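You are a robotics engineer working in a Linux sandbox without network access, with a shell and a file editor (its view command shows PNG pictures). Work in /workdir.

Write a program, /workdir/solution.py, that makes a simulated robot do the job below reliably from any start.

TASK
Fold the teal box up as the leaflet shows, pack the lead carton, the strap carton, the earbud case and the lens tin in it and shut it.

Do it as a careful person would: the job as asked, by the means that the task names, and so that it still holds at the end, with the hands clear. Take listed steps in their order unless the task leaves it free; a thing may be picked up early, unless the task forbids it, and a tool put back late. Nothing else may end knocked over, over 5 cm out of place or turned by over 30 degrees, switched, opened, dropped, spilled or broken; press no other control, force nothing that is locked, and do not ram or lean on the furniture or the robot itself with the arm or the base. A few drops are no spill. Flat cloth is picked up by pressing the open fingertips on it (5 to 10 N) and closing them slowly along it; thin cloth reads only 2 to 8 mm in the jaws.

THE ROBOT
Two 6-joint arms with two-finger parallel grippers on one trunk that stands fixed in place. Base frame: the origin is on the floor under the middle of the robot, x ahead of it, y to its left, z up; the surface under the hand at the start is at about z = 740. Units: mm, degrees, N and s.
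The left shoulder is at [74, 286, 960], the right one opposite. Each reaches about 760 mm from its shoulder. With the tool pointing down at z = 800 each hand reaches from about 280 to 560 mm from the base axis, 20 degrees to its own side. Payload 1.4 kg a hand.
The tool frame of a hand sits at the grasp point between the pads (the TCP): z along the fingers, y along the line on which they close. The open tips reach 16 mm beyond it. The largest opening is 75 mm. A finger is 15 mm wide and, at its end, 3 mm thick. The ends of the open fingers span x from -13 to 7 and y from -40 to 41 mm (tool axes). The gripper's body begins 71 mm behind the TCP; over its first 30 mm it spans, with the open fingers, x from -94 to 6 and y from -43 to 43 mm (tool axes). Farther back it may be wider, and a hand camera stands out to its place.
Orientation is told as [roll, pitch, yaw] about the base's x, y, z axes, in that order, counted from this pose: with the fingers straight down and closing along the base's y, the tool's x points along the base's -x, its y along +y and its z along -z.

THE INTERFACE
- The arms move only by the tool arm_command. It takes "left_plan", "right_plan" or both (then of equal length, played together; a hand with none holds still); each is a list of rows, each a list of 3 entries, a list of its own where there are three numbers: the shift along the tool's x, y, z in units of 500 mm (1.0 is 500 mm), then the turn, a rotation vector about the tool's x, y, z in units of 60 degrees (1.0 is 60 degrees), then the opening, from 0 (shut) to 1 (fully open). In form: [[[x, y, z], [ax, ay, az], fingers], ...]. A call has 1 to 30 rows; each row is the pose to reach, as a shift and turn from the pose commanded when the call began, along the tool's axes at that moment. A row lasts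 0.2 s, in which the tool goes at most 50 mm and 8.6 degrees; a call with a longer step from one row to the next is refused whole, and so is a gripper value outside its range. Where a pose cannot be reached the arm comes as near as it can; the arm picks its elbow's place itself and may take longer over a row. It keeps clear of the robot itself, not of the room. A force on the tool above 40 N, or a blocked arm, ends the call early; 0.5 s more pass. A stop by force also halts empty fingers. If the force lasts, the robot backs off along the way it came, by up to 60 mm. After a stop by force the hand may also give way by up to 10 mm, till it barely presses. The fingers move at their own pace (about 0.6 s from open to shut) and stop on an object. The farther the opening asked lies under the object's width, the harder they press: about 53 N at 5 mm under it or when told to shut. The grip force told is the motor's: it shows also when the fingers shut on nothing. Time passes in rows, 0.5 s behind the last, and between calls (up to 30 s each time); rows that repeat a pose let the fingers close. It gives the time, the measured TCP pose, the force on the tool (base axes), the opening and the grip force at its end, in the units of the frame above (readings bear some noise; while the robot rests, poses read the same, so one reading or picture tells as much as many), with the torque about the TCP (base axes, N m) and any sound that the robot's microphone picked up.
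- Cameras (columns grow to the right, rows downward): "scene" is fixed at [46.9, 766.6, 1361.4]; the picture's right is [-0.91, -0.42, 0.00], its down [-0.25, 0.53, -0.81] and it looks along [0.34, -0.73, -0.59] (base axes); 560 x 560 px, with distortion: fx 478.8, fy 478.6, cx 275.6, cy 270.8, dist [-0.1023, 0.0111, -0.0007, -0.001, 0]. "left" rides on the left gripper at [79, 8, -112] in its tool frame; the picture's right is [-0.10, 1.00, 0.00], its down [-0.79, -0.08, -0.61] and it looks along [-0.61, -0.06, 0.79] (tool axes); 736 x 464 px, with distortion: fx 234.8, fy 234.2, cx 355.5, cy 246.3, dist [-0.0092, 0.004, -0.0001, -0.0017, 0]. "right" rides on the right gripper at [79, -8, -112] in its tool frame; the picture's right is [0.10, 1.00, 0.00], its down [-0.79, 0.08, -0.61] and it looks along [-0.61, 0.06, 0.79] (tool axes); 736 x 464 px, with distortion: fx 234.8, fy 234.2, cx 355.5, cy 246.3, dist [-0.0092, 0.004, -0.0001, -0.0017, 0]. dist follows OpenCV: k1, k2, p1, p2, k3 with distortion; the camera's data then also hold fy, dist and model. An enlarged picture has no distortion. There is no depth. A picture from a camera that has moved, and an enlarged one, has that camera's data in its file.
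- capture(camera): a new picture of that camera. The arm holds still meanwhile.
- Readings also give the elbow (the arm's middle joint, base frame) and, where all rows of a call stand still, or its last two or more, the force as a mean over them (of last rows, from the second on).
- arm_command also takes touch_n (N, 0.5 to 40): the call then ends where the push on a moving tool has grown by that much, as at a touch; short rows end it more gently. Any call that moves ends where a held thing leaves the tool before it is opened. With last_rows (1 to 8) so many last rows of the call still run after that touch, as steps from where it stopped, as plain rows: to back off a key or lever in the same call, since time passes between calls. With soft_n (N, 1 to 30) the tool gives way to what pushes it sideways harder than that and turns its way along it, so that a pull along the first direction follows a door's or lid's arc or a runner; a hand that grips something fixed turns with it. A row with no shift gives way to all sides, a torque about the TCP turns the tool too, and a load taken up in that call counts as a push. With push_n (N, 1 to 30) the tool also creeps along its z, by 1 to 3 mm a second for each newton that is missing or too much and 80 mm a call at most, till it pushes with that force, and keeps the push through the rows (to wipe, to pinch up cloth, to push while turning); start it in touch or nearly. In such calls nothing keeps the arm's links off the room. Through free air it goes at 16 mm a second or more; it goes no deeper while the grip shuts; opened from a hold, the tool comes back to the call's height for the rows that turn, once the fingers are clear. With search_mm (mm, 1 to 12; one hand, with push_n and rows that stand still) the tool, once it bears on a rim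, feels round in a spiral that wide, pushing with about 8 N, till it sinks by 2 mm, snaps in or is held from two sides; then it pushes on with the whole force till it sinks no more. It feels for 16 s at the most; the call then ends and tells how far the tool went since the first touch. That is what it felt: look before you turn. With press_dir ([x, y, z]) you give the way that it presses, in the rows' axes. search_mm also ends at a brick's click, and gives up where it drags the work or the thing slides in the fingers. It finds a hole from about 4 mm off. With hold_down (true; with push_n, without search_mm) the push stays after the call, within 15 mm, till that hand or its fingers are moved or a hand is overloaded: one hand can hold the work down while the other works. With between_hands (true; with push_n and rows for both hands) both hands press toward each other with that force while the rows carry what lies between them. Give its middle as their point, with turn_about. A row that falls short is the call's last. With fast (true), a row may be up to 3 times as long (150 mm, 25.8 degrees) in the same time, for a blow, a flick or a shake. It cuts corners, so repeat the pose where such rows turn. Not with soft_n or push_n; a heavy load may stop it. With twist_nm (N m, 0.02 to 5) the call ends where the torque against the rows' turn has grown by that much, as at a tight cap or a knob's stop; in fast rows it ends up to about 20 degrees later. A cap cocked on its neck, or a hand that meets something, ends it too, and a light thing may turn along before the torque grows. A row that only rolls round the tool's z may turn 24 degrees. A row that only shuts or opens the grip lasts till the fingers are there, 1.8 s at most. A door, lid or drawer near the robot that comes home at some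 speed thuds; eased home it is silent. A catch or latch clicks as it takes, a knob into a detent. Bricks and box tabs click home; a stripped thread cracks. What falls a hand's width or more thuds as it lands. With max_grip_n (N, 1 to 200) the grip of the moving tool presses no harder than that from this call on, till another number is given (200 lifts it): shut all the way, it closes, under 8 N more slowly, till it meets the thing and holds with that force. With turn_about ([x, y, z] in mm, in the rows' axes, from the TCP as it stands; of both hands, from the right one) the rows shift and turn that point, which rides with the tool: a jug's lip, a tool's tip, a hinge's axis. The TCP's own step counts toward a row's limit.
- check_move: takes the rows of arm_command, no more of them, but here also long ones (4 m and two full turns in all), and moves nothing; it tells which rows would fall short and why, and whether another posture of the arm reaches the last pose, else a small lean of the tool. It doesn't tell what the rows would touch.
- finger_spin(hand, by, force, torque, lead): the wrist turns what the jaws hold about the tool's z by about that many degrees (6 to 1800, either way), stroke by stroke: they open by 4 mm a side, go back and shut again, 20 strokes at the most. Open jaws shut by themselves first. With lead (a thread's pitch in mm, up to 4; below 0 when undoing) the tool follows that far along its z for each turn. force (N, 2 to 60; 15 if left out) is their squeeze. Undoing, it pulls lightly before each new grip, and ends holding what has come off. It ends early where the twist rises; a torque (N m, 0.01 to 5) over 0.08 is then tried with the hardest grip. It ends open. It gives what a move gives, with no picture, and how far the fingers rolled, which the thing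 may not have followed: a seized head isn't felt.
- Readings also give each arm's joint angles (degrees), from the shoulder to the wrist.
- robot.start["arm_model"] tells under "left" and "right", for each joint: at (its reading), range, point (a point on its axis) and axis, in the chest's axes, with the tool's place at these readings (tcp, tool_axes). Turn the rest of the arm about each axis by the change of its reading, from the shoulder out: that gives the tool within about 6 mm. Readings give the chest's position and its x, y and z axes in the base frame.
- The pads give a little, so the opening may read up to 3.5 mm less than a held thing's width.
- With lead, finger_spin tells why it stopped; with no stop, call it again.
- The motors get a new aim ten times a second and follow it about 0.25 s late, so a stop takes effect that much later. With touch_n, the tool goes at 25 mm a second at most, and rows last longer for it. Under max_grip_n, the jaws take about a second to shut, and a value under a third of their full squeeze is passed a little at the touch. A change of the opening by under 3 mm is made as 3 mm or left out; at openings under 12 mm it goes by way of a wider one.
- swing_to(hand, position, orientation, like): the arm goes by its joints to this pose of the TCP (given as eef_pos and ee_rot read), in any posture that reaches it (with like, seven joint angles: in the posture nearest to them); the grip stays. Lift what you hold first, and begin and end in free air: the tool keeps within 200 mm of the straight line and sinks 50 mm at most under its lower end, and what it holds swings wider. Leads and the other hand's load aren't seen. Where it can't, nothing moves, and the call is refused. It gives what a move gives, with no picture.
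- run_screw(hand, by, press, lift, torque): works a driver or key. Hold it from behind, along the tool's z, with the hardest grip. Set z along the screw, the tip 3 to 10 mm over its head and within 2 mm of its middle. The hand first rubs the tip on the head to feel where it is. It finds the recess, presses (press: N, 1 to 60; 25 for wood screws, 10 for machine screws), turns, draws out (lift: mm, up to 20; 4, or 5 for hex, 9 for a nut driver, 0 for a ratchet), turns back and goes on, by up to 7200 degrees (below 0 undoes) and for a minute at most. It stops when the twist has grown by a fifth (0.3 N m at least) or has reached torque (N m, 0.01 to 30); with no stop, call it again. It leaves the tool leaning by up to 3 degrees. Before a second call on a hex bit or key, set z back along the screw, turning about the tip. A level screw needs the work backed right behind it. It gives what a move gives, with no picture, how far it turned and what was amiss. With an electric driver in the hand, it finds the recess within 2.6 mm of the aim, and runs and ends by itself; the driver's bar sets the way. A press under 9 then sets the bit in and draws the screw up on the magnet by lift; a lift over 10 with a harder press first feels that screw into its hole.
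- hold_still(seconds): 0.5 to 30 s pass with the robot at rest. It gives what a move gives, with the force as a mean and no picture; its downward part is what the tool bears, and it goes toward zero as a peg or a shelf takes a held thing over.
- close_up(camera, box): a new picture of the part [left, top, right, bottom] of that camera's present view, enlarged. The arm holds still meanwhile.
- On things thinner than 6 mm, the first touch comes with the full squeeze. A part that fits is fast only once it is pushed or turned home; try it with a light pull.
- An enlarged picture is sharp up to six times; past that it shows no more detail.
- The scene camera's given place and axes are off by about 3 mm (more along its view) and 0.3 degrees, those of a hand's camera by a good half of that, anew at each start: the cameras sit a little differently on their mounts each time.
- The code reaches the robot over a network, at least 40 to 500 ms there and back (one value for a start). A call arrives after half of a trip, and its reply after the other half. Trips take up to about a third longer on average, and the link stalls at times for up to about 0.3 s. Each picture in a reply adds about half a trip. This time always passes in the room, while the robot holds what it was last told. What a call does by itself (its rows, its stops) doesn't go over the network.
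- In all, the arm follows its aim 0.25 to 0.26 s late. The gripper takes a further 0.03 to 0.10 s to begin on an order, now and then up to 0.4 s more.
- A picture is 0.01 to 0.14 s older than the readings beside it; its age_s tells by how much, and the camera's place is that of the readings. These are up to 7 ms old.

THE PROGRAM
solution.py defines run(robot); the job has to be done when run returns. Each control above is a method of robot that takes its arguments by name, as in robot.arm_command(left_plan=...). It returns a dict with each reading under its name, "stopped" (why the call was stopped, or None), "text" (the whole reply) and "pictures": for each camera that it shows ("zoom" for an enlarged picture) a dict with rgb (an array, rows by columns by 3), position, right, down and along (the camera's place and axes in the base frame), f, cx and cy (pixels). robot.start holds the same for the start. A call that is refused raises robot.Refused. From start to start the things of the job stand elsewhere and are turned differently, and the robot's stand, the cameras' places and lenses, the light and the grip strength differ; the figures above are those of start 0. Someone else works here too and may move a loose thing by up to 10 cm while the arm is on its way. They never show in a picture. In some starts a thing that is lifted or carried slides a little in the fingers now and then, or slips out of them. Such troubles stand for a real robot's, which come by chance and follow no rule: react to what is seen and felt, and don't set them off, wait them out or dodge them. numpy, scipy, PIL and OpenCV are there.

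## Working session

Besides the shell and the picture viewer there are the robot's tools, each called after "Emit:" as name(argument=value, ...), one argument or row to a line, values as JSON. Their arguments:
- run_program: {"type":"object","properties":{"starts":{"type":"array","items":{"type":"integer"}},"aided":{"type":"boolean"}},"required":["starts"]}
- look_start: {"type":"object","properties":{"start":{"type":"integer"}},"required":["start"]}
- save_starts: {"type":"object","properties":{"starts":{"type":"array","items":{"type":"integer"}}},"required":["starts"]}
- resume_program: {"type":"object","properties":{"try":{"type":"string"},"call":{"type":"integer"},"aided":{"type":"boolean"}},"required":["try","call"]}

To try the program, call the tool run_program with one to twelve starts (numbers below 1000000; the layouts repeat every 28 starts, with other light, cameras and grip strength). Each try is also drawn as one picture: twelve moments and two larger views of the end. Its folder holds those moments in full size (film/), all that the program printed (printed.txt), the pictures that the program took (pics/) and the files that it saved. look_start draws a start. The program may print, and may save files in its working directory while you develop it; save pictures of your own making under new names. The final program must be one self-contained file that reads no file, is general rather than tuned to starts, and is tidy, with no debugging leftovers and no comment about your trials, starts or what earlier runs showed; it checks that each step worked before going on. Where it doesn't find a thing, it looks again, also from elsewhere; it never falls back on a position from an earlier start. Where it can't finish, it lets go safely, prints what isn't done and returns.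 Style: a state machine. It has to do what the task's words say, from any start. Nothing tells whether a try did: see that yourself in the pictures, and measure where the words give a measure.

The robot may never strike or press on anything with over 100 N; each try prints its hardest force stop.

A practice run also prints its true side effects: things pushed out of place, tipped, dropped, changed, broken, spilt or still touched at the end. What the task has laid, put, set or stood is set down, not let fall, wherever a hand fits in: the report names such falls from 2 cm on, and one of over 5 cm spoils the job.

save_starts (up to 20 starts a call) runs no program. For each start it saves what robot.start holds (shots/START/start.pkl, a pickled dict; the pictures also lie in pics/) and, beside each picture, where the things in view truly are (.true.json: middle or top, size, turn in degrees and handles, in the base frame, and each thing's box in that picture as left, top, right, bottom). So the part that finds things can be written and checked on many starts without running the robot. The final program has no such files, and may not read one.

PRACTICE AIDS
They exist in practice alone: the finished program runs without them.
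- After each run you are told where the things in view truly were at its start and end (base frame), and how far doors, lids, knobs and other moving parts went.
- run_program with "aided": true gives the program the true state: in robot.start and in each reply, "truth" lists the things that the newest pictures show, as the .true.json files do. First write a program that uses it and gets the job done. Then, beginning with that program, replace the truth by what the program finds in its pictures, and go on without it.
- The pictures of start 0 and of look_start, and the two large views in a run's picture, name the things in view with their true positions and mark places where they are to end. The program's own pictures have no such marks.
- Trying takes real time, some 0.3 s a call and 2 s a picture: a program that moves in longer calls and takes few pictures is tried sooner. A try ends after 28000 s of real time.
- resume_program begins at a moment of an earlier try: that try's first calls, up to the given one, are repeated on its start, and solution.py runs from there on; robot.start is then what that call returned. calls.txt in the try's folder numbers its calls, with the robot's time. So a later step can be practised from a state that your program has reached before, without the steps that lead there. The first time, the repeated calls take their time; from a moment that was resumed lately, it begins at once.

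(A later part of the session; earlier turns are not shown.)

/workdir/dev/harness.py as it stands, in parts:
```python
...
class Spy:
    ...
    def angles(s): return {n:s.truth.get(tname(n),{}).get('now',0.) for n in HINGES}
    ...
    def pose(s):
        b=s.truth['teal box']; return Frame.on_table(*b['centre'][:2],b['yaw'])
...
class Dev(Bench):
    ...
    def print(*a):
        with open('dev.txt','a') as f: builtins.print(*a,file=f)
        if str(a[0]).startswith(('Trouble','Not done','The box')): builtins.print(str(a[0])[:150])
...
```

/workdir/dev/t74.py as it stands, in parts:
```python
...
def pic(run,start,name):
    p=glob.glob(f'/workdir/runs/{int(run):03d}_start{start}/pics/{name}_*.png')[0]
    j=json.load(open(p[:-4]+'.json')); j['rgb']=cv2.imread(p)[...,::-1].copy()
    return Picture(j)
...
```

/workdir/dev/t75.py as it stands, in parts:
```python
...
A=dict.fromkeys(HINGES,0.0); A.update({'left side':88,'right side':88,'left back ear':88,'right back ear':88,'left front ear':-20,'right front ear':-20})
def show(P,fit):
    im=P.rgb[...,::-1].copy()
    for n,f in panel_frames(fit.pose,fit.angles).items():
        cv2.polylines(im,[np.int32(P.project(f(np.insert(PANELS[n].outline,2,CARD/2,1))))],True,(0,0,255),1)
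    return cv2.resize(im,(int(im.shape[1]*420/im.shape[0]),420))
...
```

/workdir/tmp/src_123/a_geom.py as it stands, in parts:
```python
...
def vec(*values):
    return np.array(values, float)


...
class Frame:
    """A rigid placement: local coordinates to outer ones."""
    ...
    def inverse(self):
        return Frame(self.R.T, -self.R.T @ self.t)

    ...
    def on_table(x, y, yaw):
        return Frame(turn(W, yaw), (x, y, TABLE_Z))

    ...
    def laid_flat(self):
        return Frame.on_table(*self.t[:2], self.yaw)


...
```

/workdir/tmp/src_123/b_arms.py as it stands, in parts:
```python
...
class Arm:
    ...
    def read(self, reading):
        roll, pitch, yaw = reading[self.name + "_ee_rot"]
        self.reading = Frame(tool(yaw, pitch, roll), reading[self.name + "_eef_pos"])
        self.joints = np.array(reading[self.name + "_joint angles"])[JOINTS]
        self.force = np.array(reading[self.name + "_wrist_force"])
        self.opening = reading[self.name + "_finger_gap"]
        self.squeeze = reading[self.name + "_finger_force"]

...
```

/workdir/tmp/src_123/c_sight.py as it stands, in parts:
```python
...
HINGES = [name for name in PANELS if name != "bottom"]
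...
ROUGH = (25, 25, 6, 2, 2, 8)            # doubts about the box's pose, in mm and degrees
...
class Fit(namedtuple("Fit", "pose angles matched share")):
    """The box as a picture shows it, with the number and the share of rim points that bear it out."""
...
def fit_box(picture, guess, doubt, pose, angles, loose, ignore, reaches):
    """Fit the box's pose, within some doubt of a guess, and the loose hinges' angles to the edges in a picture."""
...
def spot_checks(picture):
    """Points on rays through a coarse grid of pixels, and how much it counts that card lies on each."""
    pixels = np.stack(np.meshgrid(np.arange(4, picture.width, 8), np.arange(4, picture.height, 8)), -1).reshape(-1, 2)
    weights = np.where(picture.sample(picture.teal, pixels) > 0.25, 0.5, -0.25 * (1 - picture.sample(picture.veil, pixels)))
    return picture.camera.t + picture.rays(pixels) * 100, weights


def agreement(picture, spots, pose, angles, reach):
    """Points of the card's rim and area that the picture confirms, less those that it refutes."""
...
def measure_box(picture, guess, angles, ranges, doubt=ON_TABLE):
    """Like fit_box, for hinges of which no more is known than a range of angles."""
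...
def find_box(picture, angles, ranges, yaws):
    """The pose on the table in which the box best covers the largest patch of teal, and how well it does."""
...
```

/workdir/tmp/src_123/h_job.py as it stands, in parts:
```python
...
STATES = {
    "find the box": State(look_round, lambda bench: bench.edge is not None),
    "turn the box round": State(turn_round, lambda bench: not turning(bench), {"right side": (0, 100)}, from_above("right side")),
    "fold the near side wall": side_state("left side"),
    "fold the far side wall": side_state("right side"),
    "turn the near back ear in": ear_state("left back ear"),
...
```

View /workdir/tmp/a.png

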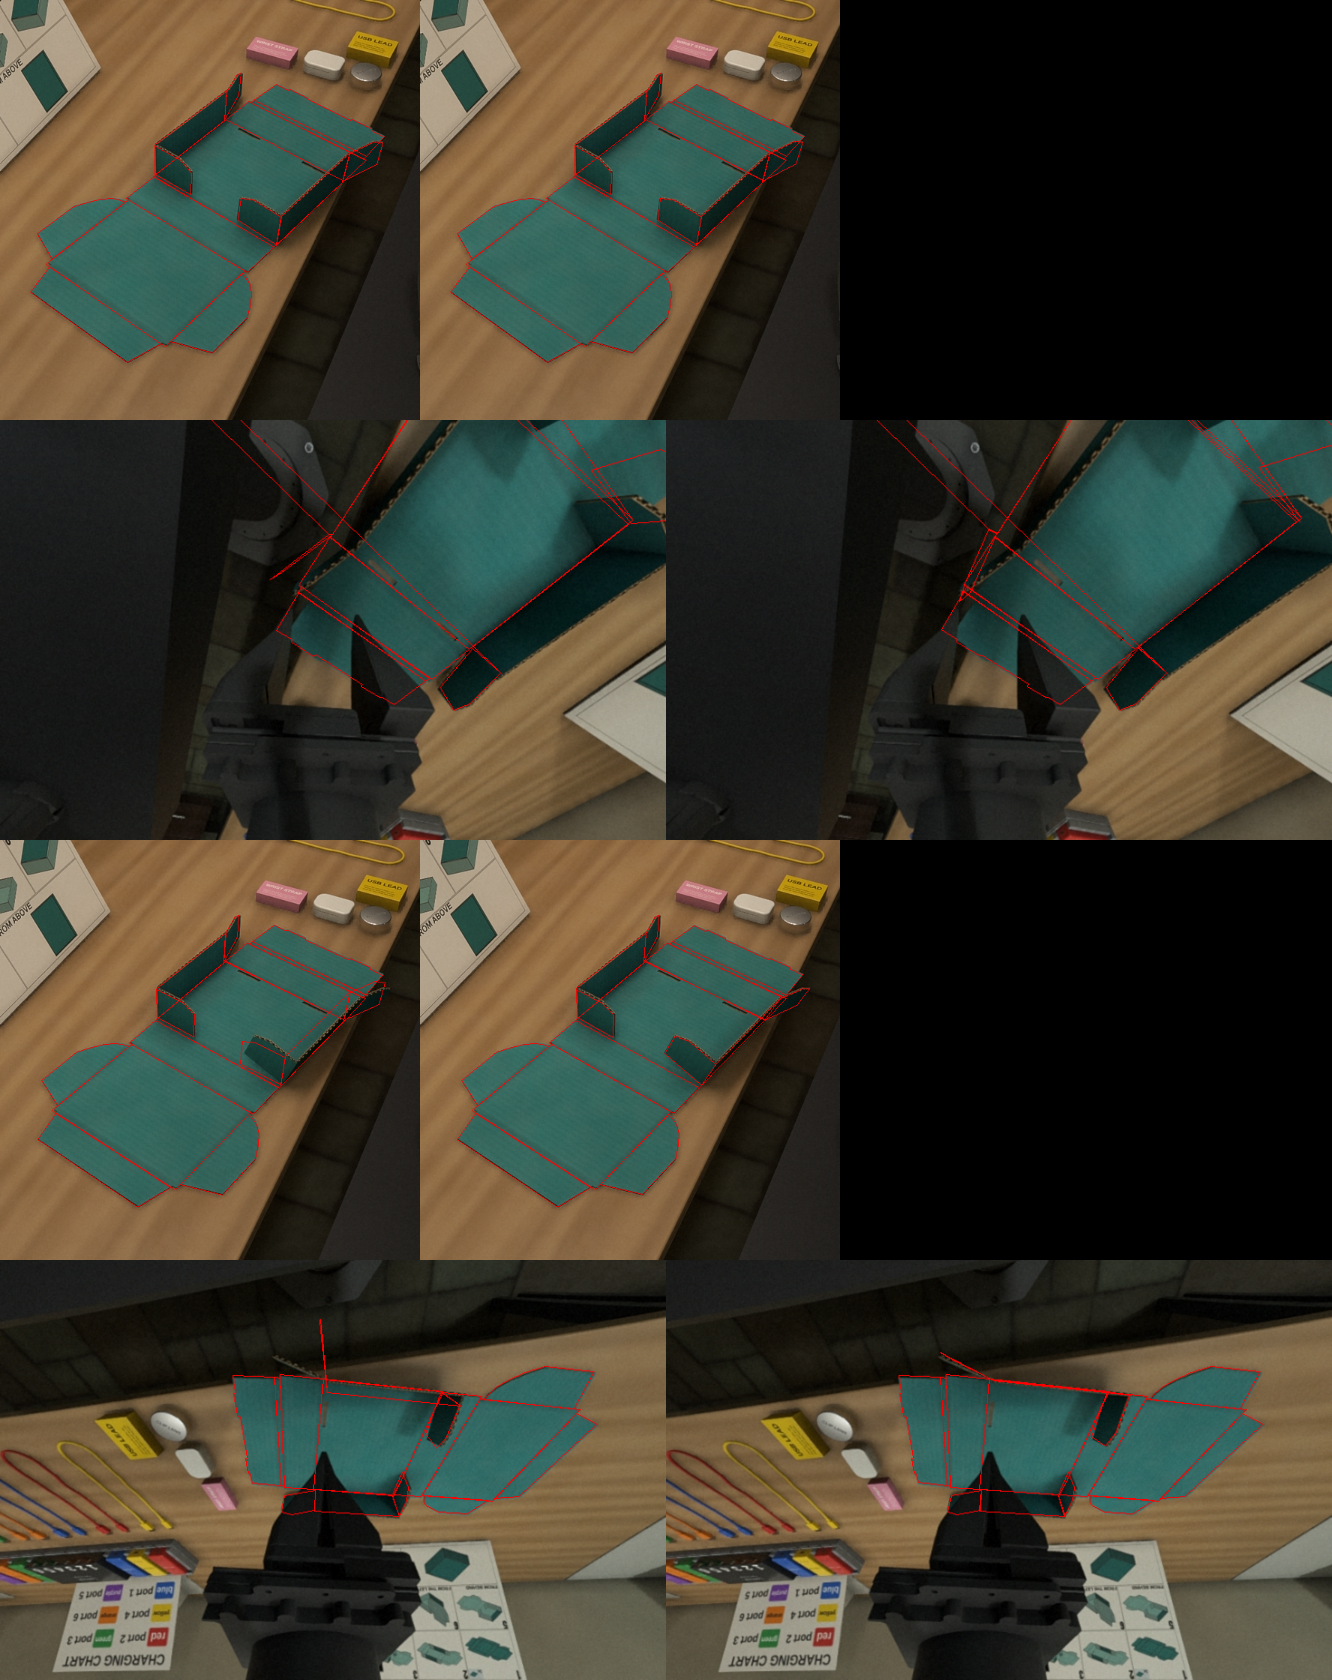

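```bash
cd /workdir && cat > dev/t76.py <<'E'
exec(open('/workdir/dev/t75.py').read().split("ims=[]")[0])
A.update({'left front ear':-15,'right side':91,'right front ear':-18,'left back ear':91})
P=pic(123,100,'430'); spots=spot_checks(P)
rng=np.random.default_rng(0); fits=[]
for k in range(30):
    g=Frame.on_table(*(vec(355,8,-15)+rng.normal(size=3)*(14,14,3)))
    f=fit_box(P,g,ROUGH,g,A,[],[],(16,12,8,5,3,2)); fits.append((agreement(P,spots,f.pose,A,2),f))
fits.sort(key=lambda e:-e[0])
for m,f in fits[:6]: print(round(m),f.pose.t.round(),round(f.pose.yaw,1),f.matched,round(f.share,2))
best=fits[0][1]; flat=best.pose.laid_flat(); P.camera=flat@best.pose.inverse()@P.camera
ims=[show(P,Fit(flat,A,0,0))]
for k in range(14):
    e=rng.normal(size=3)*(4,4,1); g=Frame.on_table(*(vec(*flat.t[:2],flat.yaw)+e))
    f=measure_box(P,g,A,{})
    d=(flat.inverse()(f.pose(vec(-96,-100,28))))-vec(-96,-100,28)
    print(e.round(1),'->',d.round(1),f.matched,round(f.share,2),f.good)
    if np.linalg.norm(d)>5 and len(ims)<2: ims.append(show(P,f))
cv2.imwrite('/workdir/tmp/a.png',np.hstack(ims))
E
python3 dev/t76.py
```

```text
727 [349.  19. 724.] -13.0 132 0.71
727 [349.  19. 724.] -13.0 132 0.71
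727 [349.  19. 724.] -13.0 132 0.71
726 [349.  19. 724.] -13.0 132 0.7
725 [349.  19. 724.] -13.0 132 0.71
717 [353.  19. 731.] -13.5 131 0.72
[-1.1  6.3 -0.4] -> [6.2 0.7 0.1] 172 0.89 True
[-2.9  1.   1. ] -> [6.3 0.7 0.1] 170 0.86 True
[ 0.6 -2.3 -1.3] -> [6.3 0.8 0.1] 170 0.86 True
[-5.6  2.   1. ] -> [6.2 0.7 0.1] 172 0.88 True
[-0.7 -4.3  0.9] -> [6.3 0.7 0.1] 170 0.86 True
[-5.1 -2.9  0.6] -> [6.2 0.7 0.1] 172 0.89 True
[-9.   1.5 -0.6] -> [6.1 0.7 0.1] 172 0.9 True
[ 0.4 -0.3  0.2] -> [6.3 0.7 0.1] 170 0.86 True
[ 2.8 -3.   1.4] -> [6.3 0.7 0.1] 171 0.86 True
[2.9 3.4 1.2] -> [6.3 0.7 0.1] 170 0.86 True
[3.2 3.4 0.1] -> [6.3 0.7 0.1] 170 0.86 True
[-5.7 -0.5 -0.8] -> [6.2 0.7 0.1] 171 0.88 True
[-5.7  1.  -0.6] -> [6.2 0.7 0.1] 171 0.88 True
[-4.1 -4.2  0.3] -> [6.3 0.7 0.1] 170 0.86 True
```

```bash
cd /workdir && cp solution.py tmp/final_123.py && cat > solution.py <<'E'
def run(robot):
    print(robot.start["text"][:1800])
    robot.capture(camera="right")
    robot.close_up(camera="scene", box=[230, 130, 430, 330])
E
```

```text
(no output)
```

Emit:
resume_program(
  try="123_start100",
  call=431,
)

```text
start 100: the program ran to its end; ended at 1159 s after 2 calls; force stops 0; side effects: order box lid is still touched; order box right front ear is still touched; picture: runs/124_start100/film.png
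truly, at the start (base frame, mm): teal box middle [389.0, 210.0, 742.0], turned 11.0 degrees; lead carton middle [424.0, -203.0, 750.0], turned 160.0 degrees; teal box inside top [389.0, 212.0, 743.0], turned 11.0 degrees; strap carton middle [587.0, 56.0, 748.0], turned -97.0 degrees; earbud case middle [383.0, -83.0, 750.0], turned 99.0 degrees; lens tin middle [317.0, -201.0, 749.0], turned -45.0 degrees; teal box left side middle [268.0, 186.0, 742.0], turned to -0.0 degrees (shut 90.0, open 0.0); teal box back wall middle [369.0, 311.0, 742.0], turned to -0.1 degrees (shut 90.0, open 0.0); teal box left back ear middle [248.0, 286.0, 742.0], turned to -0.0 degrees (shut 90.0, open 0.0); teal box front wall middle [409.0, 109.0, 742.0], turned to 0.0 degrees (shut 90.0, open 0.0); teal box left front ear middle [289.0, 85.0, 742.0], turned to -0.0 degrees (shut 90.0, open 0.0); teal box wall top middle [415.0, 79.0, 742.0], turned to -0.0 degrees (shut 90.0, open 0.0); teal box right side middle [510.0, 234.0, 742.0], turned to -0.0 degrees (shut 90.0, open 0.0); teal box inner wall middle [421.0, 50.0, 742.0], turned to 0.0 degrees (shut 90.0, open 0.0); yellow lead middle [387.0, -435.0, 742.0]; teal box lid middle [349.0, 407.0, 741.0], turned to 0.1 degrees (shut 90.0, open 0.0)
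truly, at the end (base frame, mm): teal box middle [363.0, 14.0, 742.0], turned -7.0 degrees; lead carton middle [295.0, -315.0, 750.0], turned 179.0 degrees; teal box inside top [363.0, 16.0, 744.0], turned -7.0 degrees; strap carton middle [430.0, -244.0, 748.0], turned 179.0 degrees; earbud case middle [350.0, -245.0, 750.0], turned -2.0 degrees; lens tin middle [286.0, -246.0, 749.0], turned 45.0 degrees; teal box right front ear middle [429.0, -49.0, 768.0], turned to 131.3 degrees (shut 90.0, open 0.0); teal box lid middle [388.0, 214.0, 741.0], turned to 1.1 degrees (shut 90.0, open 0.0); teal box right side middle [458.0, 2.0, 769.0], turned to 91.2 degrees (shut 90.0, open 0.0); teal box lid flap middle [400.0, 306.0, 741.0], turned to 0.1 degrees (shut 90.0, open 0.0); teal box front wall middle [350.0, -89.0, 742.0], turned to 0.6 degrees (shut 90.0, open 0.0); teal box back wall middle [376.0, 116.0, 742.0], turned to -1.2 degrees (shut 90.0, open 0.0); teal box left lid wing middle [277.0, 231.0, 741.0], turned to 0.1 degrees (shut 90.0, open 0.0); teal box right lid wing middle [500.0, 203.0, 742.0], turned to 0.2 degrees (shut 90.0, open 0.0); teal box wall top middle [346.0, -118.0, 743.0], turned to 0.3 degrees (shut 90.0, open 0.0); teal box right back ear middle [438.0, 79.0, 768.0], turned to 88.9 degrees (shut 90.0, open 0.0)
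truly, parts that move: teal box left side turns from 90 (shut) to 0 (open) degrees: -0 at the start, -0 to 150.4 on the way, 86.4 at the end; teal box back wall turns from 90 (shut) to 0 (open) degrees: -0.1 at the start, -2.1 to 0.7 on the way, -1.2 at the end; teal box left back ear turns from 90 (shut) to 0 (open) degrees: -0 at the start, -35.8 to 151.1 on the way, 88.9 at the end; teal box front wall turns from 90 (shut) to 0 (open) degrees: 0 at the start, -1.7 to 0.9 on the way, 0.6 at the end; teal box left front ear turns from 90 (shut) to 0 (open) degrees: -0 at the start, -35.4 to 0.1 on the way, -17.7 at the end; teal box wall top turns from 90 (shut) to 0 (open) degrees: -0 at the start, -0.2 to 0.4 on the way, 0.3 at the end; teal box right side turns from 90 (shut) to 0 (open) degrees: -0 at the start, -0 to 151.1 on the way, 91.2 at the end; teal box inner wall turns from 90 (shut) to 0 (open) degrees: 0 at the start, 0 to 1 on the way, 0.5 at the end
clock: 1157.6
left_eef_pos: [388.1, 221.6, 757.5]
left_ee_rot: [-2.7, -22.5, -97.4]
left_wrist_force: [-1.0, 1.0, 14.5]
left_wrist_torque: [0.04, -0.09, -0.04]
left_finger_gap: 0.0
left_finger_force: 40.4
left_joint angles: [9.5, 33.8, 0.0, 114.7, 33.5, 67.4, -88.9]
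left_elbow: [225.0, 272.0, 1179.1]
right_eef_pos: [423.8, -49.1, 781.9]
right_ee_rot: [-4.5, -9.3, -44.5]
right_wrist_force: [-4.3, -3.1, -0.5]
right_wrist_torque: [-0.05, 0.05, 0.06]
right_finger_gap: 2.1
right_finger_force: 53.1
right_joint angles: [32.9, 52.0, 0.0, 74.2, 56.3, 100.1, 77.9]
right_elbow: [250.8, -176.1, 1123.0]
right joints allow a turn about the tool's z of: [30.0, -200.0]
chest position: [-0.1, -0.1, 960.1]
chest axes: [[1.0, 0.0, 0.0002], [0.0, 1.0, 0.0001], [-0.0002, -0.0001, 1.0]]
```

```bash
cd /workdir && sed -n 374,404p runs/123_start100/calls.txt | tr '\n' ';'
```

```text
374 1014.1 s close_up;375 1021.1 s arm_command;376 1022.2 s arm_command;377 1022.6 s capture;378 1025.0 s arm_command;379 1027.9 s arm_command;380 1029.0 s arm_command;381 1036.8 s arm_command;382 1038.8 s arm_command;383 1040.2 s arm_command;384 1040.6 s capture;385 1042.8 s arm_command;386 1044.2 s arm_command;387 1046.3 s arm_command;388 1048.3 s arm_command;389 1050.6 s arm_command;390 1057.6 s arm_command;391 1059.0 s arm_command;392 1060.1 s swing_to;393 1062.2 s arm_command;394 1069.1 s arm_command;395 1070.2 s swing_to;396 1071.3 s arm_command;397 1071.7 s capture;398 1072.5 s close_up;399 1080.9 s arm_command;400 1082.0 s arm_command;401 1082.4 s capture;402 1090.8 s arm_command;403 1091.2 s close_up;404 1098.7 s arm_command;
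```

Emit:
resume_program(
  try="123_start100",
  call=387,
)

```text
start 100: the program ran to its end; ended at 1048 s after 2 calls; force stops 0; side effects: order box lid is still touched; picture: runs/125_start100/film.png
truly, at the start (base frame, mm): teal box middle [389.0, 210.0, 742.0], turned 11.0 degrees; lead carton middle [424.0, -203.0, 750.0], turned 160.0 degrees; teal box inside top [389.0, 212.0, 743.0], turned 11.0 degrees; strap carton middle [587.0, 56.0, 748.0], turned -97.0 degrees; earbud case middle [383.0, -83.0, 750.0], turned 99.0 degrees; lens tin middle [317.0, -201.0, 749.0], turned -45.0 degrees; teal box left side middle [268.0, 186.0, 742.0], turned to -0.0 degrees (shut 90.0, open 0.0); teal box back wall middle [369.0, 311.0, 742.0], turned to -0.1 degrees (shut 90.0, open 0.0); teal box left back ear middle [248.0, 286.0, 742.0], turned to -0.0 degrees (shut 90.0, open 0.0); teal box front wall middle [409.0, 109.0, 742.0], turned to 0.0 degrees (shut 90.0, open 0.0); teal box left front ear middle [289.0, 85.0, 742.0], turned to -0.0 degrees (shut 90.0, open 0.0); teal box wall top middle [415.0, 79.0, 742.0], turned to -0.0 degrees (shut 90.0, open 0.0); teal box right side middle [510.0, 234.0, 742.0], turned to -0.0 degrees (shut 90.0, open 0.0); teal box inner wall middle [421.0, 50.0, 742.0], turned to 0.0 degrees (shut 90.0, open 0.0); yellow lead middle [387.0, -435.0, 742.0]; teal box lid middle [349.0, 407.0, 741.0], turned to 0.1 degrees (shut 90.0, open 0.0)
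truly, at the end (base frame, mm): teal box middle [371.0, 24.0, 742.0], turned -13.0 degrees; lead carton middle [295.0, -315.0, 750.0], turned 179.0 degrees; teal box inside top [372.0, 25.0, 743.0], turned -13.0 degrees; strap carton middle [430.0, -244.0, 748.0], turned 179.0 degrees; earbud case middle [350.0, -245.0, 750.0], turned -2.0 degrees; lens tin middle [286.0, -246.0, 749.0], turned 45.0 degrees; teal box lid middle [417.0, 220.0, 741.0], turned to 0.7 degrees (shut 90.0, open 0.0); teal box left front ear middle [238.0, -49.0, 764.0], turned to -17.8 degrees (shut 90.0, open 0.0); teal box lid flap middle [439.0, 311.0, 741.0], turned to 0.1 degrees (shut 90.0, open 0.0); teal box front wall middle [348.0, -77.0, 742.0], turned to 0.3 degrees (shut 90.0, open 0.0); teal box wall top middle [341.0, -106.0, 742.0], turned to 0.3 degrees (shut 90.0, open 0.0); teal box left side middle [269.0, 48.0, 767.0], turned to 71.8 degrees (shut 90.0, open 0.0); teal box back wall middle [395.0, 124.0, 742.0], turned to -1.0 degrees (shut 90.0, open 0.0); teal box left lid wing middle [309.0, 248.0, 741.0], turned to 0.1 degrees (shut 90.0, open 0.0); teal box inner wall middle [334.0, -135.0, 742.0], turned to 0.5 degrees (shut 90.0, open 0.0); teal box right lid wing middle [527.0, 197.0, 742.0], turned to 0.2 degrees (shut 90.0, open 0.0)
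truly, parts that move: teal box left side turns from 90 (shut) to 0 (open) degrees: -0 at the start, -0 to 150.4 on the way, 71.8 at the end; teal box back wall turns from 90 (shut) to 0 (open) degrees: -0.1 at the start, -1.3 to 0.7 on the way, -1 at the end; teal box left back ear turns from 90 (shut) to 0 (open) degrees: -0 at the start, -35.8 to 151.1 on the way, 89 at the end; teal box front wall turns from 90 (shut) to 0 (open) degrees: 0 at the start, -1.7 to 0.9 on the way, 0.3 at the end; teal box left front ear turns from 90 (shut) to 0 (open) degrees: -0 at the start, -35.4 to 0.1 on the way, -17.8 at the end; teal box wall top turns from 90 (shut) to 0 (open) degrees: -0 at the start, -0.2 to 0.4 on the way, 0.3 at the end; teal box right side turns from 90 (shut) to 0 (open) degrees: -0 at the start, -0 to 151.1 on the way, 89.8 at the end; teal box inner wall turns from 90 (shut) to 0 (open) degrees: 0 at the start, 0 to 1 on the way, 0.5 at the end
clock: 1046.3
left_eef_pos: [417.1, 227.5, 757.8]
left_ee_rot: [-2.1, -22.1, -105.5]
left_wrist_force: [-0.3, 1.2, 13.1]
left_wrist_torque: [0.0, -0.07, -0.04]
left_finger_gap: 0.0
left_finger_force: 40.4
left_joint angles: [8.2, 39.1, 0.0, 104.9, 41.2, 68.4, -98.7]
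left_elbow: [245.0, 273.0, 1165.1]
right_eef_pos: [264.7, -66.1, 780.2]
right_ee_rot: [-3.1, 8.2, -70.8]
right_wrist_force: [-3.1, -1.5, 0.8]
right_wrist_torque: [0.0, -0.05, -0.05]
right_finger_gap: 0.0
right_finger_force: 40.9
right_joint angles: [36.4, 23.8, 0.0, 128.6, 28.2, 81.3, 106.9]
right_elbow: [161.8, -225.1, 1202.0]
right joints allow a turn about the tool's z of: [10.0, -230.0]
chest position: [-0.1, -0.1, 960.1]
chest axes: [[1.0, 0.0, 0.0002], [0.0, 1.0, 0.0001], [-0.0002, -0.0001, 1.0]]
```

```bash
cd /workdir && cat > dev/t77.py <<'E'
exec(open('/workdir/dev/t75.py').read().split("ims=[]")[0])
A.update({'left front ear':-15,'right side':91,'right front ear':-18,'left back ear':91})
ims=[]
for nm,g in (('402',None),('407',None),('420',None),('423',None),('430',Frame.on_table(355,18,-13))):
    P=pic(123,100,nm)
    if g is None: g,m=find_box(P,A,{},(-15,-5))
    g=fit_box(P,g,ROUGH,g,A,[],['left side'],(16,12,8,5,3,2)).pose
    flat=g.laid_flat(); P.camera=flat@g.inverse()@P.camera
    f=measure_box(P,flat,A,{'left side':(55,100),'left front ear':(-40,10)})
    print(nm,f.pose.t.round(),round(f.pose.yaw),{k:round(float(f.angles[k])) for k in ('left side','left front ear','left back ear','right side','right front ear')},f.matched,round(f.share,2))
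    ims.append(show(P,f))
rows=[np.hstack(ims[:3]),np.hstack(ims[3:])]
W_=max(r.shape[1] for r in rows)
cv2.imwrite('/workdir/tmp/a.png',np.vstack([np.pad(r,((0,0),(0,W_-r.shape[1]),(0,0))) for r in rows]))
E
python3 dev/t77.py
```

```text
402 [364. 126. 741.] -7 {'left side': 88, 'left front ear': -15, 'left back ear': 91, 'right side': 91, 'right front ear': -18} 462 0.97
407 [364. 126. 740.] -7 {'left side': 87, 'left front ear': -15, 'left back ear': 90, 'right side': 91, 'right front ear': -18} 366 0.95
420 [366.  27. 740.] -15 {'left side': 88, 'left front ear': -15, 'left back ear': 92, 'right side': 91, 'right front ear': -18} 466 0.96
423 [411. 213. 740.] -20 {'left side': 77, 'left front ear': -26, 'left back ear': 91, 'right side': 91, 'right front ear': -18} 42 0.14
430 [338.  24. 740.] -11 {'left side': 85, 'left front ear': -2, 'left back ear': 91, 'right side': 92, 'right front ear': -14} 103 0.71
```

Emit:
resume_program(
  try="123_start100",
  call=384,
)

```text
start 100: the program ran to its end; ended at 1042 s after 2 calls; force stops 0; side effects: order box lid is still touched; picture: runs/126_start100/film.png
truly, at the start (base frame, mm): teal box middle [389.0, 210.0, 742.0], turned 11.0 degrees; lead carton middle [424.0, -203.0, 750.0], turned 160.0 degrees; teal box inside top [389.0, 212.0, 743.0], turned 11.0 degrees; strap carton middle [587.0, 56.0, 748.0], turned -97.0 degrees; earbud case middle [383.0, -83.0, 750.0], turned 99.0 degrees; lens tin middle [317.0, -201.0, 749.0], turned -45.0 degrees; teal box left side middle [268.0, 186.0, 742.0], turned to -0.0 degrees (shut 90.0, open 0.0); teal box back wall middle [369.0, 311.0, 742.0], turned to -0.1 degrees (shut 90.0, open 0.0); teal box left back ear middle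 [248.0, 286.0, 742.0], turned to -0.0 degrees (shut 90.0, open 0.0); teal box front wall middle [409.0, 109.0, 742.0], turned to 0.0 degrees (shut 90.0, open 0.0); teal box left front ear middle [289.0, 85.0, 742.0], turned to -0.0 degrees (shut 90.0, open 0.0); teal box wall top middle [415.0, 79.0, 742.0], turned to -0.0 degrees (shut 90.0, open 0.0); teal box right side middle [510.0, 234.0, 742.0], turned to -0.0 degrees (shut 90.0, open 0.0); teal box inner wall middle [421.0, 50.0, 742.0], turned to 0.0 degrees (shut 90.0, open 0.0); yellow lead middle [387.0, -435.0, 742.0]; teal box lid middle [349.0, 407.0, 741.0], turned to 0.1 degrees (shut 90.0, open 0.0)
truly, at the end (base frame, mm): teal box middle [361.0, 24.0, 742.0], turned -15.0 degrees; lead carton middle [295.0, -315.0, 750.0], turned 179.0 degrees; teal box inside top [361.0, 25.0, 743.0], turned -15.0 degrees; strap carton middle [430.0, -244.0, 748.0], turned 179.0 degrees; earbud case middle [350.0, -245.0, 750.0], turned -2.0 degrees; lens tin middle [286.0, -246.0, 749.0], turned 45.0 degrees; teal box lid middle [414.0, 218.0, 741.0], turned to 0.1 degrees (shut 90.0, open 0.0); teal box left front ear middle [232.0, -46.0, 768.0], turned to -15.8 degrees (shut 90.0, open 0.0); teal box lid flap middle [439.0, 308.0, 741.0], turned to 0.1 degrees (shut 90.0, open 0.0); teal box back wall middle [388.0, 123.0, 742.0], turned to -0.1 degrees (shut 90.0, open 0.0); teal box left lid wing middle [307.0, 251.0, 741.0], turned to 0.0 degrees (shut 90.0, open 0.0); teal box right lid wing middle [523.0, 191.0, 742.0], turned to 0.2 degrees (shut 90.0, open 0.0); teal box wall top middle [326.0, -105.0, 742.0], turned to 0.3 degrees (shut 90.0, open 0.0); teal box front wall middle [333.0, -76.0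, 742.0], turned to -0.2 degrees (shut 90.0, open 0.0); teal box inner wall middle [318.0, -133.0, 742.0], turned to 0.5 degrees (shut 90.0, open 0.0); teal box left side middle [267.0, 49.0, 768.0], turned to 87.7 degrees (shut 90.0, open 0.0)
truly, parts that move: teal box left side turns from 90 (shut) to 0 (open) degrees: -0 at the start, -0 to 150.4 on the way, 87.7 at the end; teal box back wall turns from 90 (shut) to 0 (open) degrees: -0.1 at the start, -1.3 to 0.7 on the way, -0.1 at the end; teal box left back ear turns from 90 (shut) to 0 (open) degrees: -0 at the start, -35.8 to 151.1 on the way, 89 at the end; teal box front wall turns from 90 (shut) to 0 (open) degrees: 0 at the start, -1.7 to 0.9 on the way, -0.2 at the end; teal box left front ear turns from 90 (shut) to 0 (open) degrees: -0 at the start, -35.4 to 0.1 on the way, -15.8 at the end; teal box wall top turns from 90 (shut) to 0 (open) degrees: -0 at the start, -0.2 to 0.4 on the way, 0.3 at the end; teal box right side turns from 90 (shut) to 0 (open) degrees: -0 at the start, -0 to 151.1 on the way, 89.8 at the end; teal box inner wall turns from 90 (shut) to 0 (open) degrees: 0 at the start, 0 to 1 on the way, 0.5 at the end
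taken
```

```bash
cd /workdir && cat > dev/t78.py <<'E'
exec(open('/workdir/dev/t75.py').read().split("ims=[]")[0])
T=dict.fromkeys(HINGES,0.0); B=dict(T); ims=[]
steps=[('265','268','fold the near side wall',{'left side':88,'left front ear':-15,'left back ear':-15}),
       ('324','327','fold the far side wall',{'right side':91,'right front ear':-18,'right back ear':-18}),
       ('370','374','turn the near back ear in',{'left back ear':89}),('402','405','turn the far back ear in',{'right back ear':89})]
for sc,nm,st,new in steps:
    T.update(new); B.update(new)
    for n in (sc,nm):
        P=pic(123,100,n)
        g,m=find_box(P,T,{},(-15,10,35))
        g=fit_box(P,g,ROUGH,g,T,[],[],(24,16,12,8,5,3,2)).pose
        flat=g.laid_flat(); P.camera=flat@g.inverse()@P.camera
        f=measure_box(P,flat,B,STATES[st].ranges)
        print(n,f.pose.t.round(),round(f.pose.yaw),{k:round(float(f.angles[k])) for k in ('left side','left front ear','left back ear','right side','right front ear','right back ear')},f.matched,round(f.share,2))
    B=f.angles; ims.append(show(P,f))
rows=[np.hstack(ims[:2]),np.hstack(ims[2:])]
cv2.imwrite('/workdir/tmp/a.png',np.vstack(rows))
E
python3 dev/t78.py
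```

```text
265 [425. 149. 741.] 29 {'left side': 90, 'left front ear': -8, 'left back ear': -16, 'right side': 0, 'right front ear': 0, 'right back ear': 0} 430 1.0
268 [413. 156. 740.] 28 {'left side': 88, 'left front ear': -15, 'left back ear': -18, 'right side': 0, 'right front ear': 0, 'right back ear': 0} 325 0.81
324 [364. 153. 740.] 29 {'left side': 88, 'left front ear': -15, 'left back ear': -15, 'right side': 90, 'right front ear': -15, 'right back ear': -16} 339 0.91
327 [348. 160. 740.] 28 {'left side': 88, 'left front ear': -15, 'left back ear': -18, 'right side': 91, 'right front ear': -17, 'right back ear': -20} 246 0.95
370 [363. 126. 740.] -7 {'left side': 88, 'left front ear': -15, 'left back ear': 92, 'right side': 91, 'right front ear': -18, 'right back ear': -20} 461 0.95
374 [345. 131. 740.] -8 {'left side': 87, 'left front ear': -16, 'left back ear': 90, 'right side': 91, 'right front ear': -19, 'right back ear': -22} 397 0.96
402 [364. 126. 740.] -7 {'left side': 88, 'left front ear': -15, 'left back ear': 91, 'right side': 91, 'right front ear': -18, 'right back ear': 92} 461 0.98
405 [348. 134. 740.] -8 {'left side': 87, 'left front ear': -16, 'left back ear': 90, 'right side': 91, 'right front ear': -18, 'right back ear': 90} 229 0.91
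```

```bash
cd /workdir && grep -i right runs/126_start100/printed.txt; grep -i right runs/125_start100/printed.txt; cat runs/123_start100/pics/430_right.json | head -c 600; python3 - <<'E'
import cv2,numpy as np,glob
ims=[cv2.imread(f) for f in ['/workdir/runs/123_start100/pics/430_right.png']+sorted(glob.glob('/workdir/runs/125_start100/pics/00[1-9]*.png'))]
ims=[((cv2.resize(i,(int(i.shape[1]*464/i.shape[0]),464))/255.)**.7*255).astype(np.uint8) for i in ims]
cv2.imwrite('/workdir/tmp/a.png',np.hstack(ims))
E
```

```text
right_eef_pos: [264.7, -66.1, 780.2]
right_ee_rot: [-3.1, 8.2, -70.8]
right_wrist_force: [-3.1, -1.5, 0.8]
right_wrist_torque: [0.0, -0.05, -0.05]
right_finger_gap: 0.0
right_finger_force: 40.9
right_joint angles: [36.4, 23.8, 0.0, 128.6, 28.2, 81.3, 106.9]
right_elbow: [161.8, -225.1, 1202.0]
right joints allow a turn about the tool's z of: [10.0, -230.0]
{"position": [225.8, -20.4, 950.2], "right": [0.9078, 0.4158, -0.0562], "down": [0.3876, -0.7796, 0.4919], "along": [0.1607, -0.4683, -0.8688], "f": 234.8, "cx": 355.5, "cy": 246.3, "fy": 234.2, "dist": [-0.0092, 0.004, -0.0001, -0.0017, 0], "model": "radial", "age_s": 0.092}
```

View /workdir/tmp/a.png

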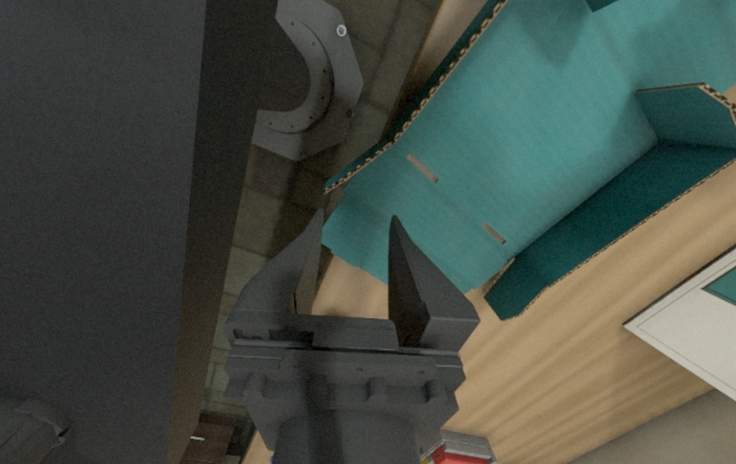

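```bash
cd /workdir && cat dev/mk.py; cat dev/harness.py; ls dev | tr '\n' ' '; cat dev/full.py dev/e61.py 2>/dev/null
```

```text
import sys,glob
st=None
if len(sys.argv)>2:
    t,s=sys.argv[2].split(':')
    st=open(f'runs/{int(t):03d}_start{s}/state_{sys.argv[3]}.pkl','rb').read()
src='\n\n\n'.join(open(f).read().strip('\n') for f in sorted(glob.glob('src/[a-y]_*.py')))+f'\nSTATE={st!r}\n'+open('dev/harness.py').read()+open(f'dev/{sys.argv[1]}.py').read()
open('solution.py','w').write(src)
import pickle,io
np.set_printoptions(precision=1,suppress=True,linewidth=160)
TN={'front':'front wall','top':'wall top','inner':'inner wall','back':'back wall','flap':'lid flap','left wing':'left lid wing','right wing':'right lid wing'}
def tname(n): return 'teal box '+TN.get(n,n)
def short(n): return ''.join(w[0] for w in n.split()).upper() if ' ' in n else n
def fmt(a,lim=1.5): return ' '.join(f'{short(k)}={v:.0f}' for k,v in a.items() if abs(v)>lim)
def jerr(h,r):
    try: a=getattr(DEV,h); q=np.array(r[h+'_joint angles'])[JOINTS]; return f'q={q.round().astype(int)} e={q-a.aim}'
    except NameError: return ''
class Spy:
    """counts calls and keeps the truth"""
    def __init__(s,robot,n=0):
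        s.robot=robot; s.start=robot.start; s.Refused=robot.Refused; s.n=n; s.truth={}; s.last=robot.start; s.clock=0; s.note(robot.start)
    def note(s,r):
        if r.get('truth'):
            s.fresh={t['name']:t for t in r['truth']}; s.truth.update(s.fresh)
    def __getattr__(s,k):
        def f(**a):
            r=getattr(s.robot,k)(**a); s.n+=1; s.last=r; s.clock=r.get('clock',s.clock); s.note(r); s.log(k,a,r); return r
        return f
    def log(s,k,a,r):
        if k!='arm_command': return
        with open('log.txt','a') as f:
            for h in HANDS:
                if h+'_plan' in a: f.write(f"{s.n} {h[0]} n={len(a[h+'_plan'])} p={r[h+'_eef_pos']} r={r[h+'_ee_rot']} F={r[h+'_wrist_force']} g={r[h+'_finger_gap']},{r[h+'_finger_force']} {jerr(h,r)} {r['stopped'] or ''} {[l for l in r['text'].splitlines() if 'sound' in l or 'heard' in l] or ''}\n")
    def angles(s): return {n:s.truth.get(tname(n),{}).get('now',0.) for n in HINGES}
    def seen(s): return {n:s.fresh[tname(n)]['now'] for n in HINGES if tname(n) in s.fresh}
    def pose(s):
        b=s.truth['teal box']; return Frame.on_table(*b['centre'][:2],b['yaw'])
def dump(o):
    if isinstance(o,dict): return {k:dump(v) for k,v in o.items()}
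    if type(o).__name__ in('Frame','Arm','Chain'): return ('OBJ',type(o).__name__,dump(o.__dict__))
    return o
def undump(o):
    if isinstance(o,dict): return {k:undump(v) for k,v in o.items()}
    if isinstance(o,tuple) and len(o)==3 and isinstance(o[0],str) and o[0]=='OBJ':
        c=globals()[o[1]]; x=c.__new__(c); x.__dict__.update(undump(o[2])); return x
    return o
def draw(picture,pose,angles,name=None):
    im=cv2.resize(((picture.rgb[...,::-1]/255.)**.8*255).astype(np.uint8),None,fx=2,fy=2,interpolation=cv2.INTER_CUBIC)
    rim=visible_rim(picture,panel_frames(pose,angles)); o=find_edges(picture,rim,2)
    for p,d in zip(rim.pixels,o): cv2.circle(im,tuple(np.round((p*2+.5)*8).astype(int)),12,(0,255,255) if abs(d)<1.2 else (0,0,255),-1,cv2.LINE_AA,3)
    if name: cv2.imwrite(name,im)
    return im
def note(*a): print('    ',*[np.round(x,1) if not isinstance(x,str) else x for x in a])
class Dev(Bench):
    def __init__(s,robot):
        if STATE:
            d=undump(pickle.loads(STATE)); spy=Spy(robot,d.pop('n')); spy.truth={**d.pop('truth'),**spy.truth}
            s.arms=Arms.__new__(Arms); s.arms.robot=spy; s.__dict__.update(d); s.arms.left,s.arms.right=s.left,s.right; s.left.chain.low[2]=s.right.chain.low[2]=30; s.arms.clicks=d.get('clicks',0); s.arms.scene_correction=d['scene_correction']; s.__dict__.setdefault('pinches',0); s.left.__dict__.setdefault('astray',False); s.right.__dict__.setdefault('astray',False); s.__dict__.setdefault('things',{}); s.__dict__.setdefault('packed',set()); s.misses=Counter(s.__dict__.get('misses',{})); s.__dict__.setdefault('edge',195); s.scene=Picture(dict(s.scene,rgb=np.zeros((560,560,3),np.uint8))); s.scene.camera=s.arms.scene_correction@s.scene.camera
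        else:
            spy=Spy(robot); Bench.__init__(s,spy); 
        s.spy=spy; global DEV; DEV=s
    def mark(s,name=''):
        d={k:v for k,v in s.__dict__.items() if k not in('spy','arms')}; d['scene']={k:v for k,v in s.scene.data.items() if k!='rgb'}
        pickle.dump(dump(dict(d,n=s.spy.n,truth=s.spy.truth,clicks=s.arms.clicks,scene_correction=s.arms.scene_correction,state=name)),open(f'state_{s.spy.n}.pkl','wb')); print(f'== {name} [{s.spy.n}] t={s.spy.clock:.0f}')
    def tell(s):
        b=s.spy.truth.get('teal box')
        return f"{fmt({k:v for k,v in s.spy.seen().items() if k in SHOWN},-1 if len(SHOWN)<6 else 1.5)} {np.array(b['centre']).astype(int)} {b['yaw']} {b.get('tilt') or ''}" if b else ''
    def look(s,arm,ranges={},**k):
        global measure_box
        real=measure_box; box={}
        def spy(P,*a):
            f=real(P,*a); box['f']=f; draw(P,f.pose,f.angles,f'fit_{s.spy.n:03d}.jpg')
            pickle.dump(dump(dict(data=P.data,camera=P.camera,pose=a[0],angles=a[1],ranges=a[2],truth=s.spy.angles(),fresh=s.spy.seen())),open(f'look_{s.spy.n:03d}.pkl','wb')); return f
        measure_box=spy
        try: return Bench.look(s,arm,ranges,**k)
        finally:
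            measure_box=real; f=box.get('f')
            if f and (ranges or VERBOSE or f.share<.55): print(f'[{s.spy.n}] {arm.name[0]} {f.matched} {f.share:.2f}',fmt({n:f.angles[n] for n in ranges},-1),'| true',fmt({k:v for k,v in s.spy.seen().items() if k in ranges},-1) if f.share>=.55 else s.tell())
    def locate(s,ranges={}):
        global measure_box
        real=measure_box; box={}
        def spy(P,*a):
            f=real(P,*a); box['f']=f; draw(P,f.pose,f.angles,f'fit_{s.spy.n:03d}.jpg')
            pickle.dump(dump(dict(data=P.data,camera=P.camera,pose=a[0],angles=a[1],ranges=a[2],truth=s.spy.angles(),fresh=s.spy.seen())),open(f'look_{s.spy.n:03d}.pkl','wb')); return f
        measure_box=spy
        s.expected=dict(s.angles)
        try: return Bench.locate(s,ranges)
        finally:
            measure_box=real; f=box.get('f')
            if f and s.spy.truth:
                T=s.spy.pose(); e=(s.arms.scene_correction.inverse()(s.box.t)-T.t)[:2]; ey=wrap(s.box.yaw-T.yaw); wrong={k:v-f.angles[k] for k,v in s.spy.seen().items() if k in ranges}
                print(f'[{s.spy.n}] S {f.share:.2f}',s.box.t[:2].astype(int),round(s.box.yaw),'err',e.round(),round(ey),fmt({n:f.angles[n] for n in ranges},-1),'| off',fmt(wrong,7))
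    def examine(s,ranges,views):
        global measure_box
        real=measure_box
        def spy(P,*a):
            f=real(P,*a)
            if P.width>700 and P.height<500:
                draw(P,f.pose,f.angles,f'fit_{s.spy.n:03d}.jpg')
                pickle.dump(dump(dict(data=P.data,camera=P.camera,pose=a[0],angles=a[1],ranges=a[2],truth=s.spy.angles(),fresh=s.spy.seen())),open(f'view_{s.spy.n:03d}.pkl','wb'))
                T=s.spy.angles(); print(f'[{s.spy.n}] V {f.matched} {f.share:.2f}',' '.join(f"{short(n)}={f.angles[n]:.0f}/{T[n]:.0f}{'' if n in s.spy.seen() else '?'}" for n in list(ranges)+['top']*('front' in ranges)),'| off',fmt({k:v-f.angles[k] for k,v in s.spy.seen().items() if k not in ranges},6))
            return f
        measure_box=spy
        try: return Bench.examine(s,ranges,views)
        finally: measure_box=real
    def peek(s,say='',arm=None):
        s.arms.picture((arm or s.left).name); print(f'[{s.spy.n}]',say,s.tell())
    def zoom(s,say='',p=(0,0,30),size=380):
        P=s.scene; q=s.box(vec(*p)); c=P.project(q[None])[0]
        h=max(47,size/2*P.focal[0]/P.camera.inverse()(q)[2]); c=np.clip(c,h,560-h)
        s.arms.picture('scene',[c[0]-h,c[1]-h,c[0]+h,c[1]+h]); print(f'[{s.spy.n}]',say,s.tell())
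    def stepwise(s,on=True):
        real=Bench.move
        def move(arm,*way,**o):
            for at in way: real(s,arm,at,**o); s.show(arm)
        s.move=move if on else real.__get__(s)
    def show(s,arm,say=''):
        a,b=arm.tip_in(s.box),arm.aim_in(s.box)
        print(f'   {say} {arm.name[0]} tip',a.t,'err',a.t-b.t,'F',s.box.R.T@arm.force,'gap',arm.opening)
VERBOSE=False; SHOWN=HINGES
_init=Picture.__init__
def _keep(s,data): _init(s,data); s.data=data
Picture.__init__=_keep
def quiet():
    global print
    import builtins
    def print(*a):
        with open('dev.txt','a') as f: builtins.print(*a,file=f)
        if str(a[0]).startswith(('Trouble','Not done','The box')): builtins.print(str(a[0])[:150])
def full(robot,first='find the box',last=None):
    quiet()
    G=Dev(robot)
    if STATE: first=first or G.state
    def wrap_(name,st):
        def act(b): b.mark(name); st.action(b)
        return st._replace(action=act)
    for k in STATES: STATES[k]=wrap_(k,STATES[k])
    while last and list(STATES)[-1]!=last: STATES.popitem()
    carry_out(G,first); G.mark('end'); return G
def traced(G,fname,every=1,cam=None,zoom=None):
    """run the moves inside the named function piecewise, with the truth"""
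    real=globals()[fname]
    def f(*a,**k):
        def move(arm,*way,**o):
            for i in range(0,len(way),every):
                Bench.move(G,arm,*way[i:i+every],**o); t,b=arm.tip_in(G.box),arm.aim_in(G.box)
                if zoom:
                    P=G.scene; q=G.box(vec(*zoom[0])); c=P.project(q[None])[0]; h=max(47,zoom[1]/2*P.focal[0]/P.camera.inverse()(q)[2]); c=np.clip(c,h,560-h); G.arms.picture('scene',[c[0]-h,c[1]-h,c[0]+h,c[1]+h])
                else: G.arms.picture(cam or arm.name)
                print(G.spy.n,G.tell(),'tip',t.t.round(),'e',(t.t-b.t).round(),'F',(G.box.R.T@arm.force).round(),'g',arm.opening)
        G.move=move
        try: return real(*a,**k)
        finally: del G.move
    globals()[fname]=f
bench_looks.py build.py cal1.py cal2.py cal3.py dry.py dryall.sh e1.py e10.py e11.py e12.py e13.py e14.py e15.py e16.py e17.py e18.py e19.py e2.py e20.py e21.py e22.py e23.py e24.py e25.py e26.py e27.py e28.py e29.py e3.py e30.py e31.py e32.py e33.py e34.py e35.py e36.py e37.py e38.py e39.py e4.py e40.py e41.py e42.py e43.py e44.py e45.py e46.py e47.py e48.py e49.py e5.py e50.py e51.py e52.py e53.py e54.py e55.py e56.py e57.py e58.py e59.py e6.py e60.py e61.py e7.py e8.py e9.py ed.py ev.py fit0.py fits.py full.py harness.py l.sh lib0.py lib1.py lid0.py load.py mk.py model0.py o.py out.py p1.py p2.py p3.py p4.py part.py pics.py rect.py sheet.py sum.py t1.py t10.py t11.py t12.py t13.py t14.py t15.py t16.py t17.py t18.py t19.py t2.py t20.py t21.py t22.py t23.py t24.py t25.py t3.py t30.py t31.py t32.py t33.py t34.py t35.py t36.py t37.py t38.py t39.py t4.py t40.py t41.py t42.py t43.py t44.py t45.py t46.py t47.py t48.py t49.py t5.py t50.py t51.py t52.py t53.py t54.py t57.py t58.py t6.py t60.py t61.py t62.py t63.py t64.py t65.py t7.py t70.py t71.py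 t72.py t73.py t74.py t75.py t76.py t77.py t78.py t8.py t9.py top.py tops.py v.py def run(robot): full(robot)
def run(robot): full(robot,None)
```

```bash
cd /workdir && for f in runs/1{0[5-9],1[0-9],2[0-2]}_start*/dev.txt; do awk -v f=$f '/^==/{st=$0} / V /{ if (st ~ /side wall|ear in|round/) { split($0,a,"off"); if (a[2] ~ /E=/) print f, substr(st,4,26), $0 } }' $f; done | cut -c1-190 | head -50; ls runs/1{0[5-9],1[0-9],2[0-2]}_start*/dev.txt | wc -l
```

```text
runs/118_start14/dev.txt turn the far front ear in  [395] V 191 0.98 RFE=82/83 | off LFE=-18
runs/118_start16/dev.txt turn the far front ear in  [510] V 187 0.97 RFE=88/80 | off LFE=-12
runs/118_start17/dev.txt turn the far back ear in [ [266] V 227 0.90 RBE=85/83 | off LBE=-11
runs/118_start17/dev.txt turn the near front ear in [319] V 328 0.93 LFE=74/88 | off LBE=-9
runs/118_start17/dev.txt turn the far front ear in  [345] V 218 0.98 RFE=-18/-18 | off LFE=14 LBE=-9
runs/118_start17/dev.txt turn the far front ear in  [375] V 185 0.97 RFE=83/85 | off LFE=14 LBE=-9
runs/118_start25/dev.txt turn the near back ear in  [206] V 350 0.87 LBE=88/88 | off RBE=6
runs/122_start18/dev.txt fold the near side wall [1 [185] V 315 0.90 LS=85/89 LFE=-15/-16 LBE=-15/-16 | off RBE=8
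52
```

```bash
cd /workdir && echo "def run(robot): full(robot,last='turn the near front ear in')" > dev/e62.py && python3 dev/mk.py e62
```

```text
(no output)
```

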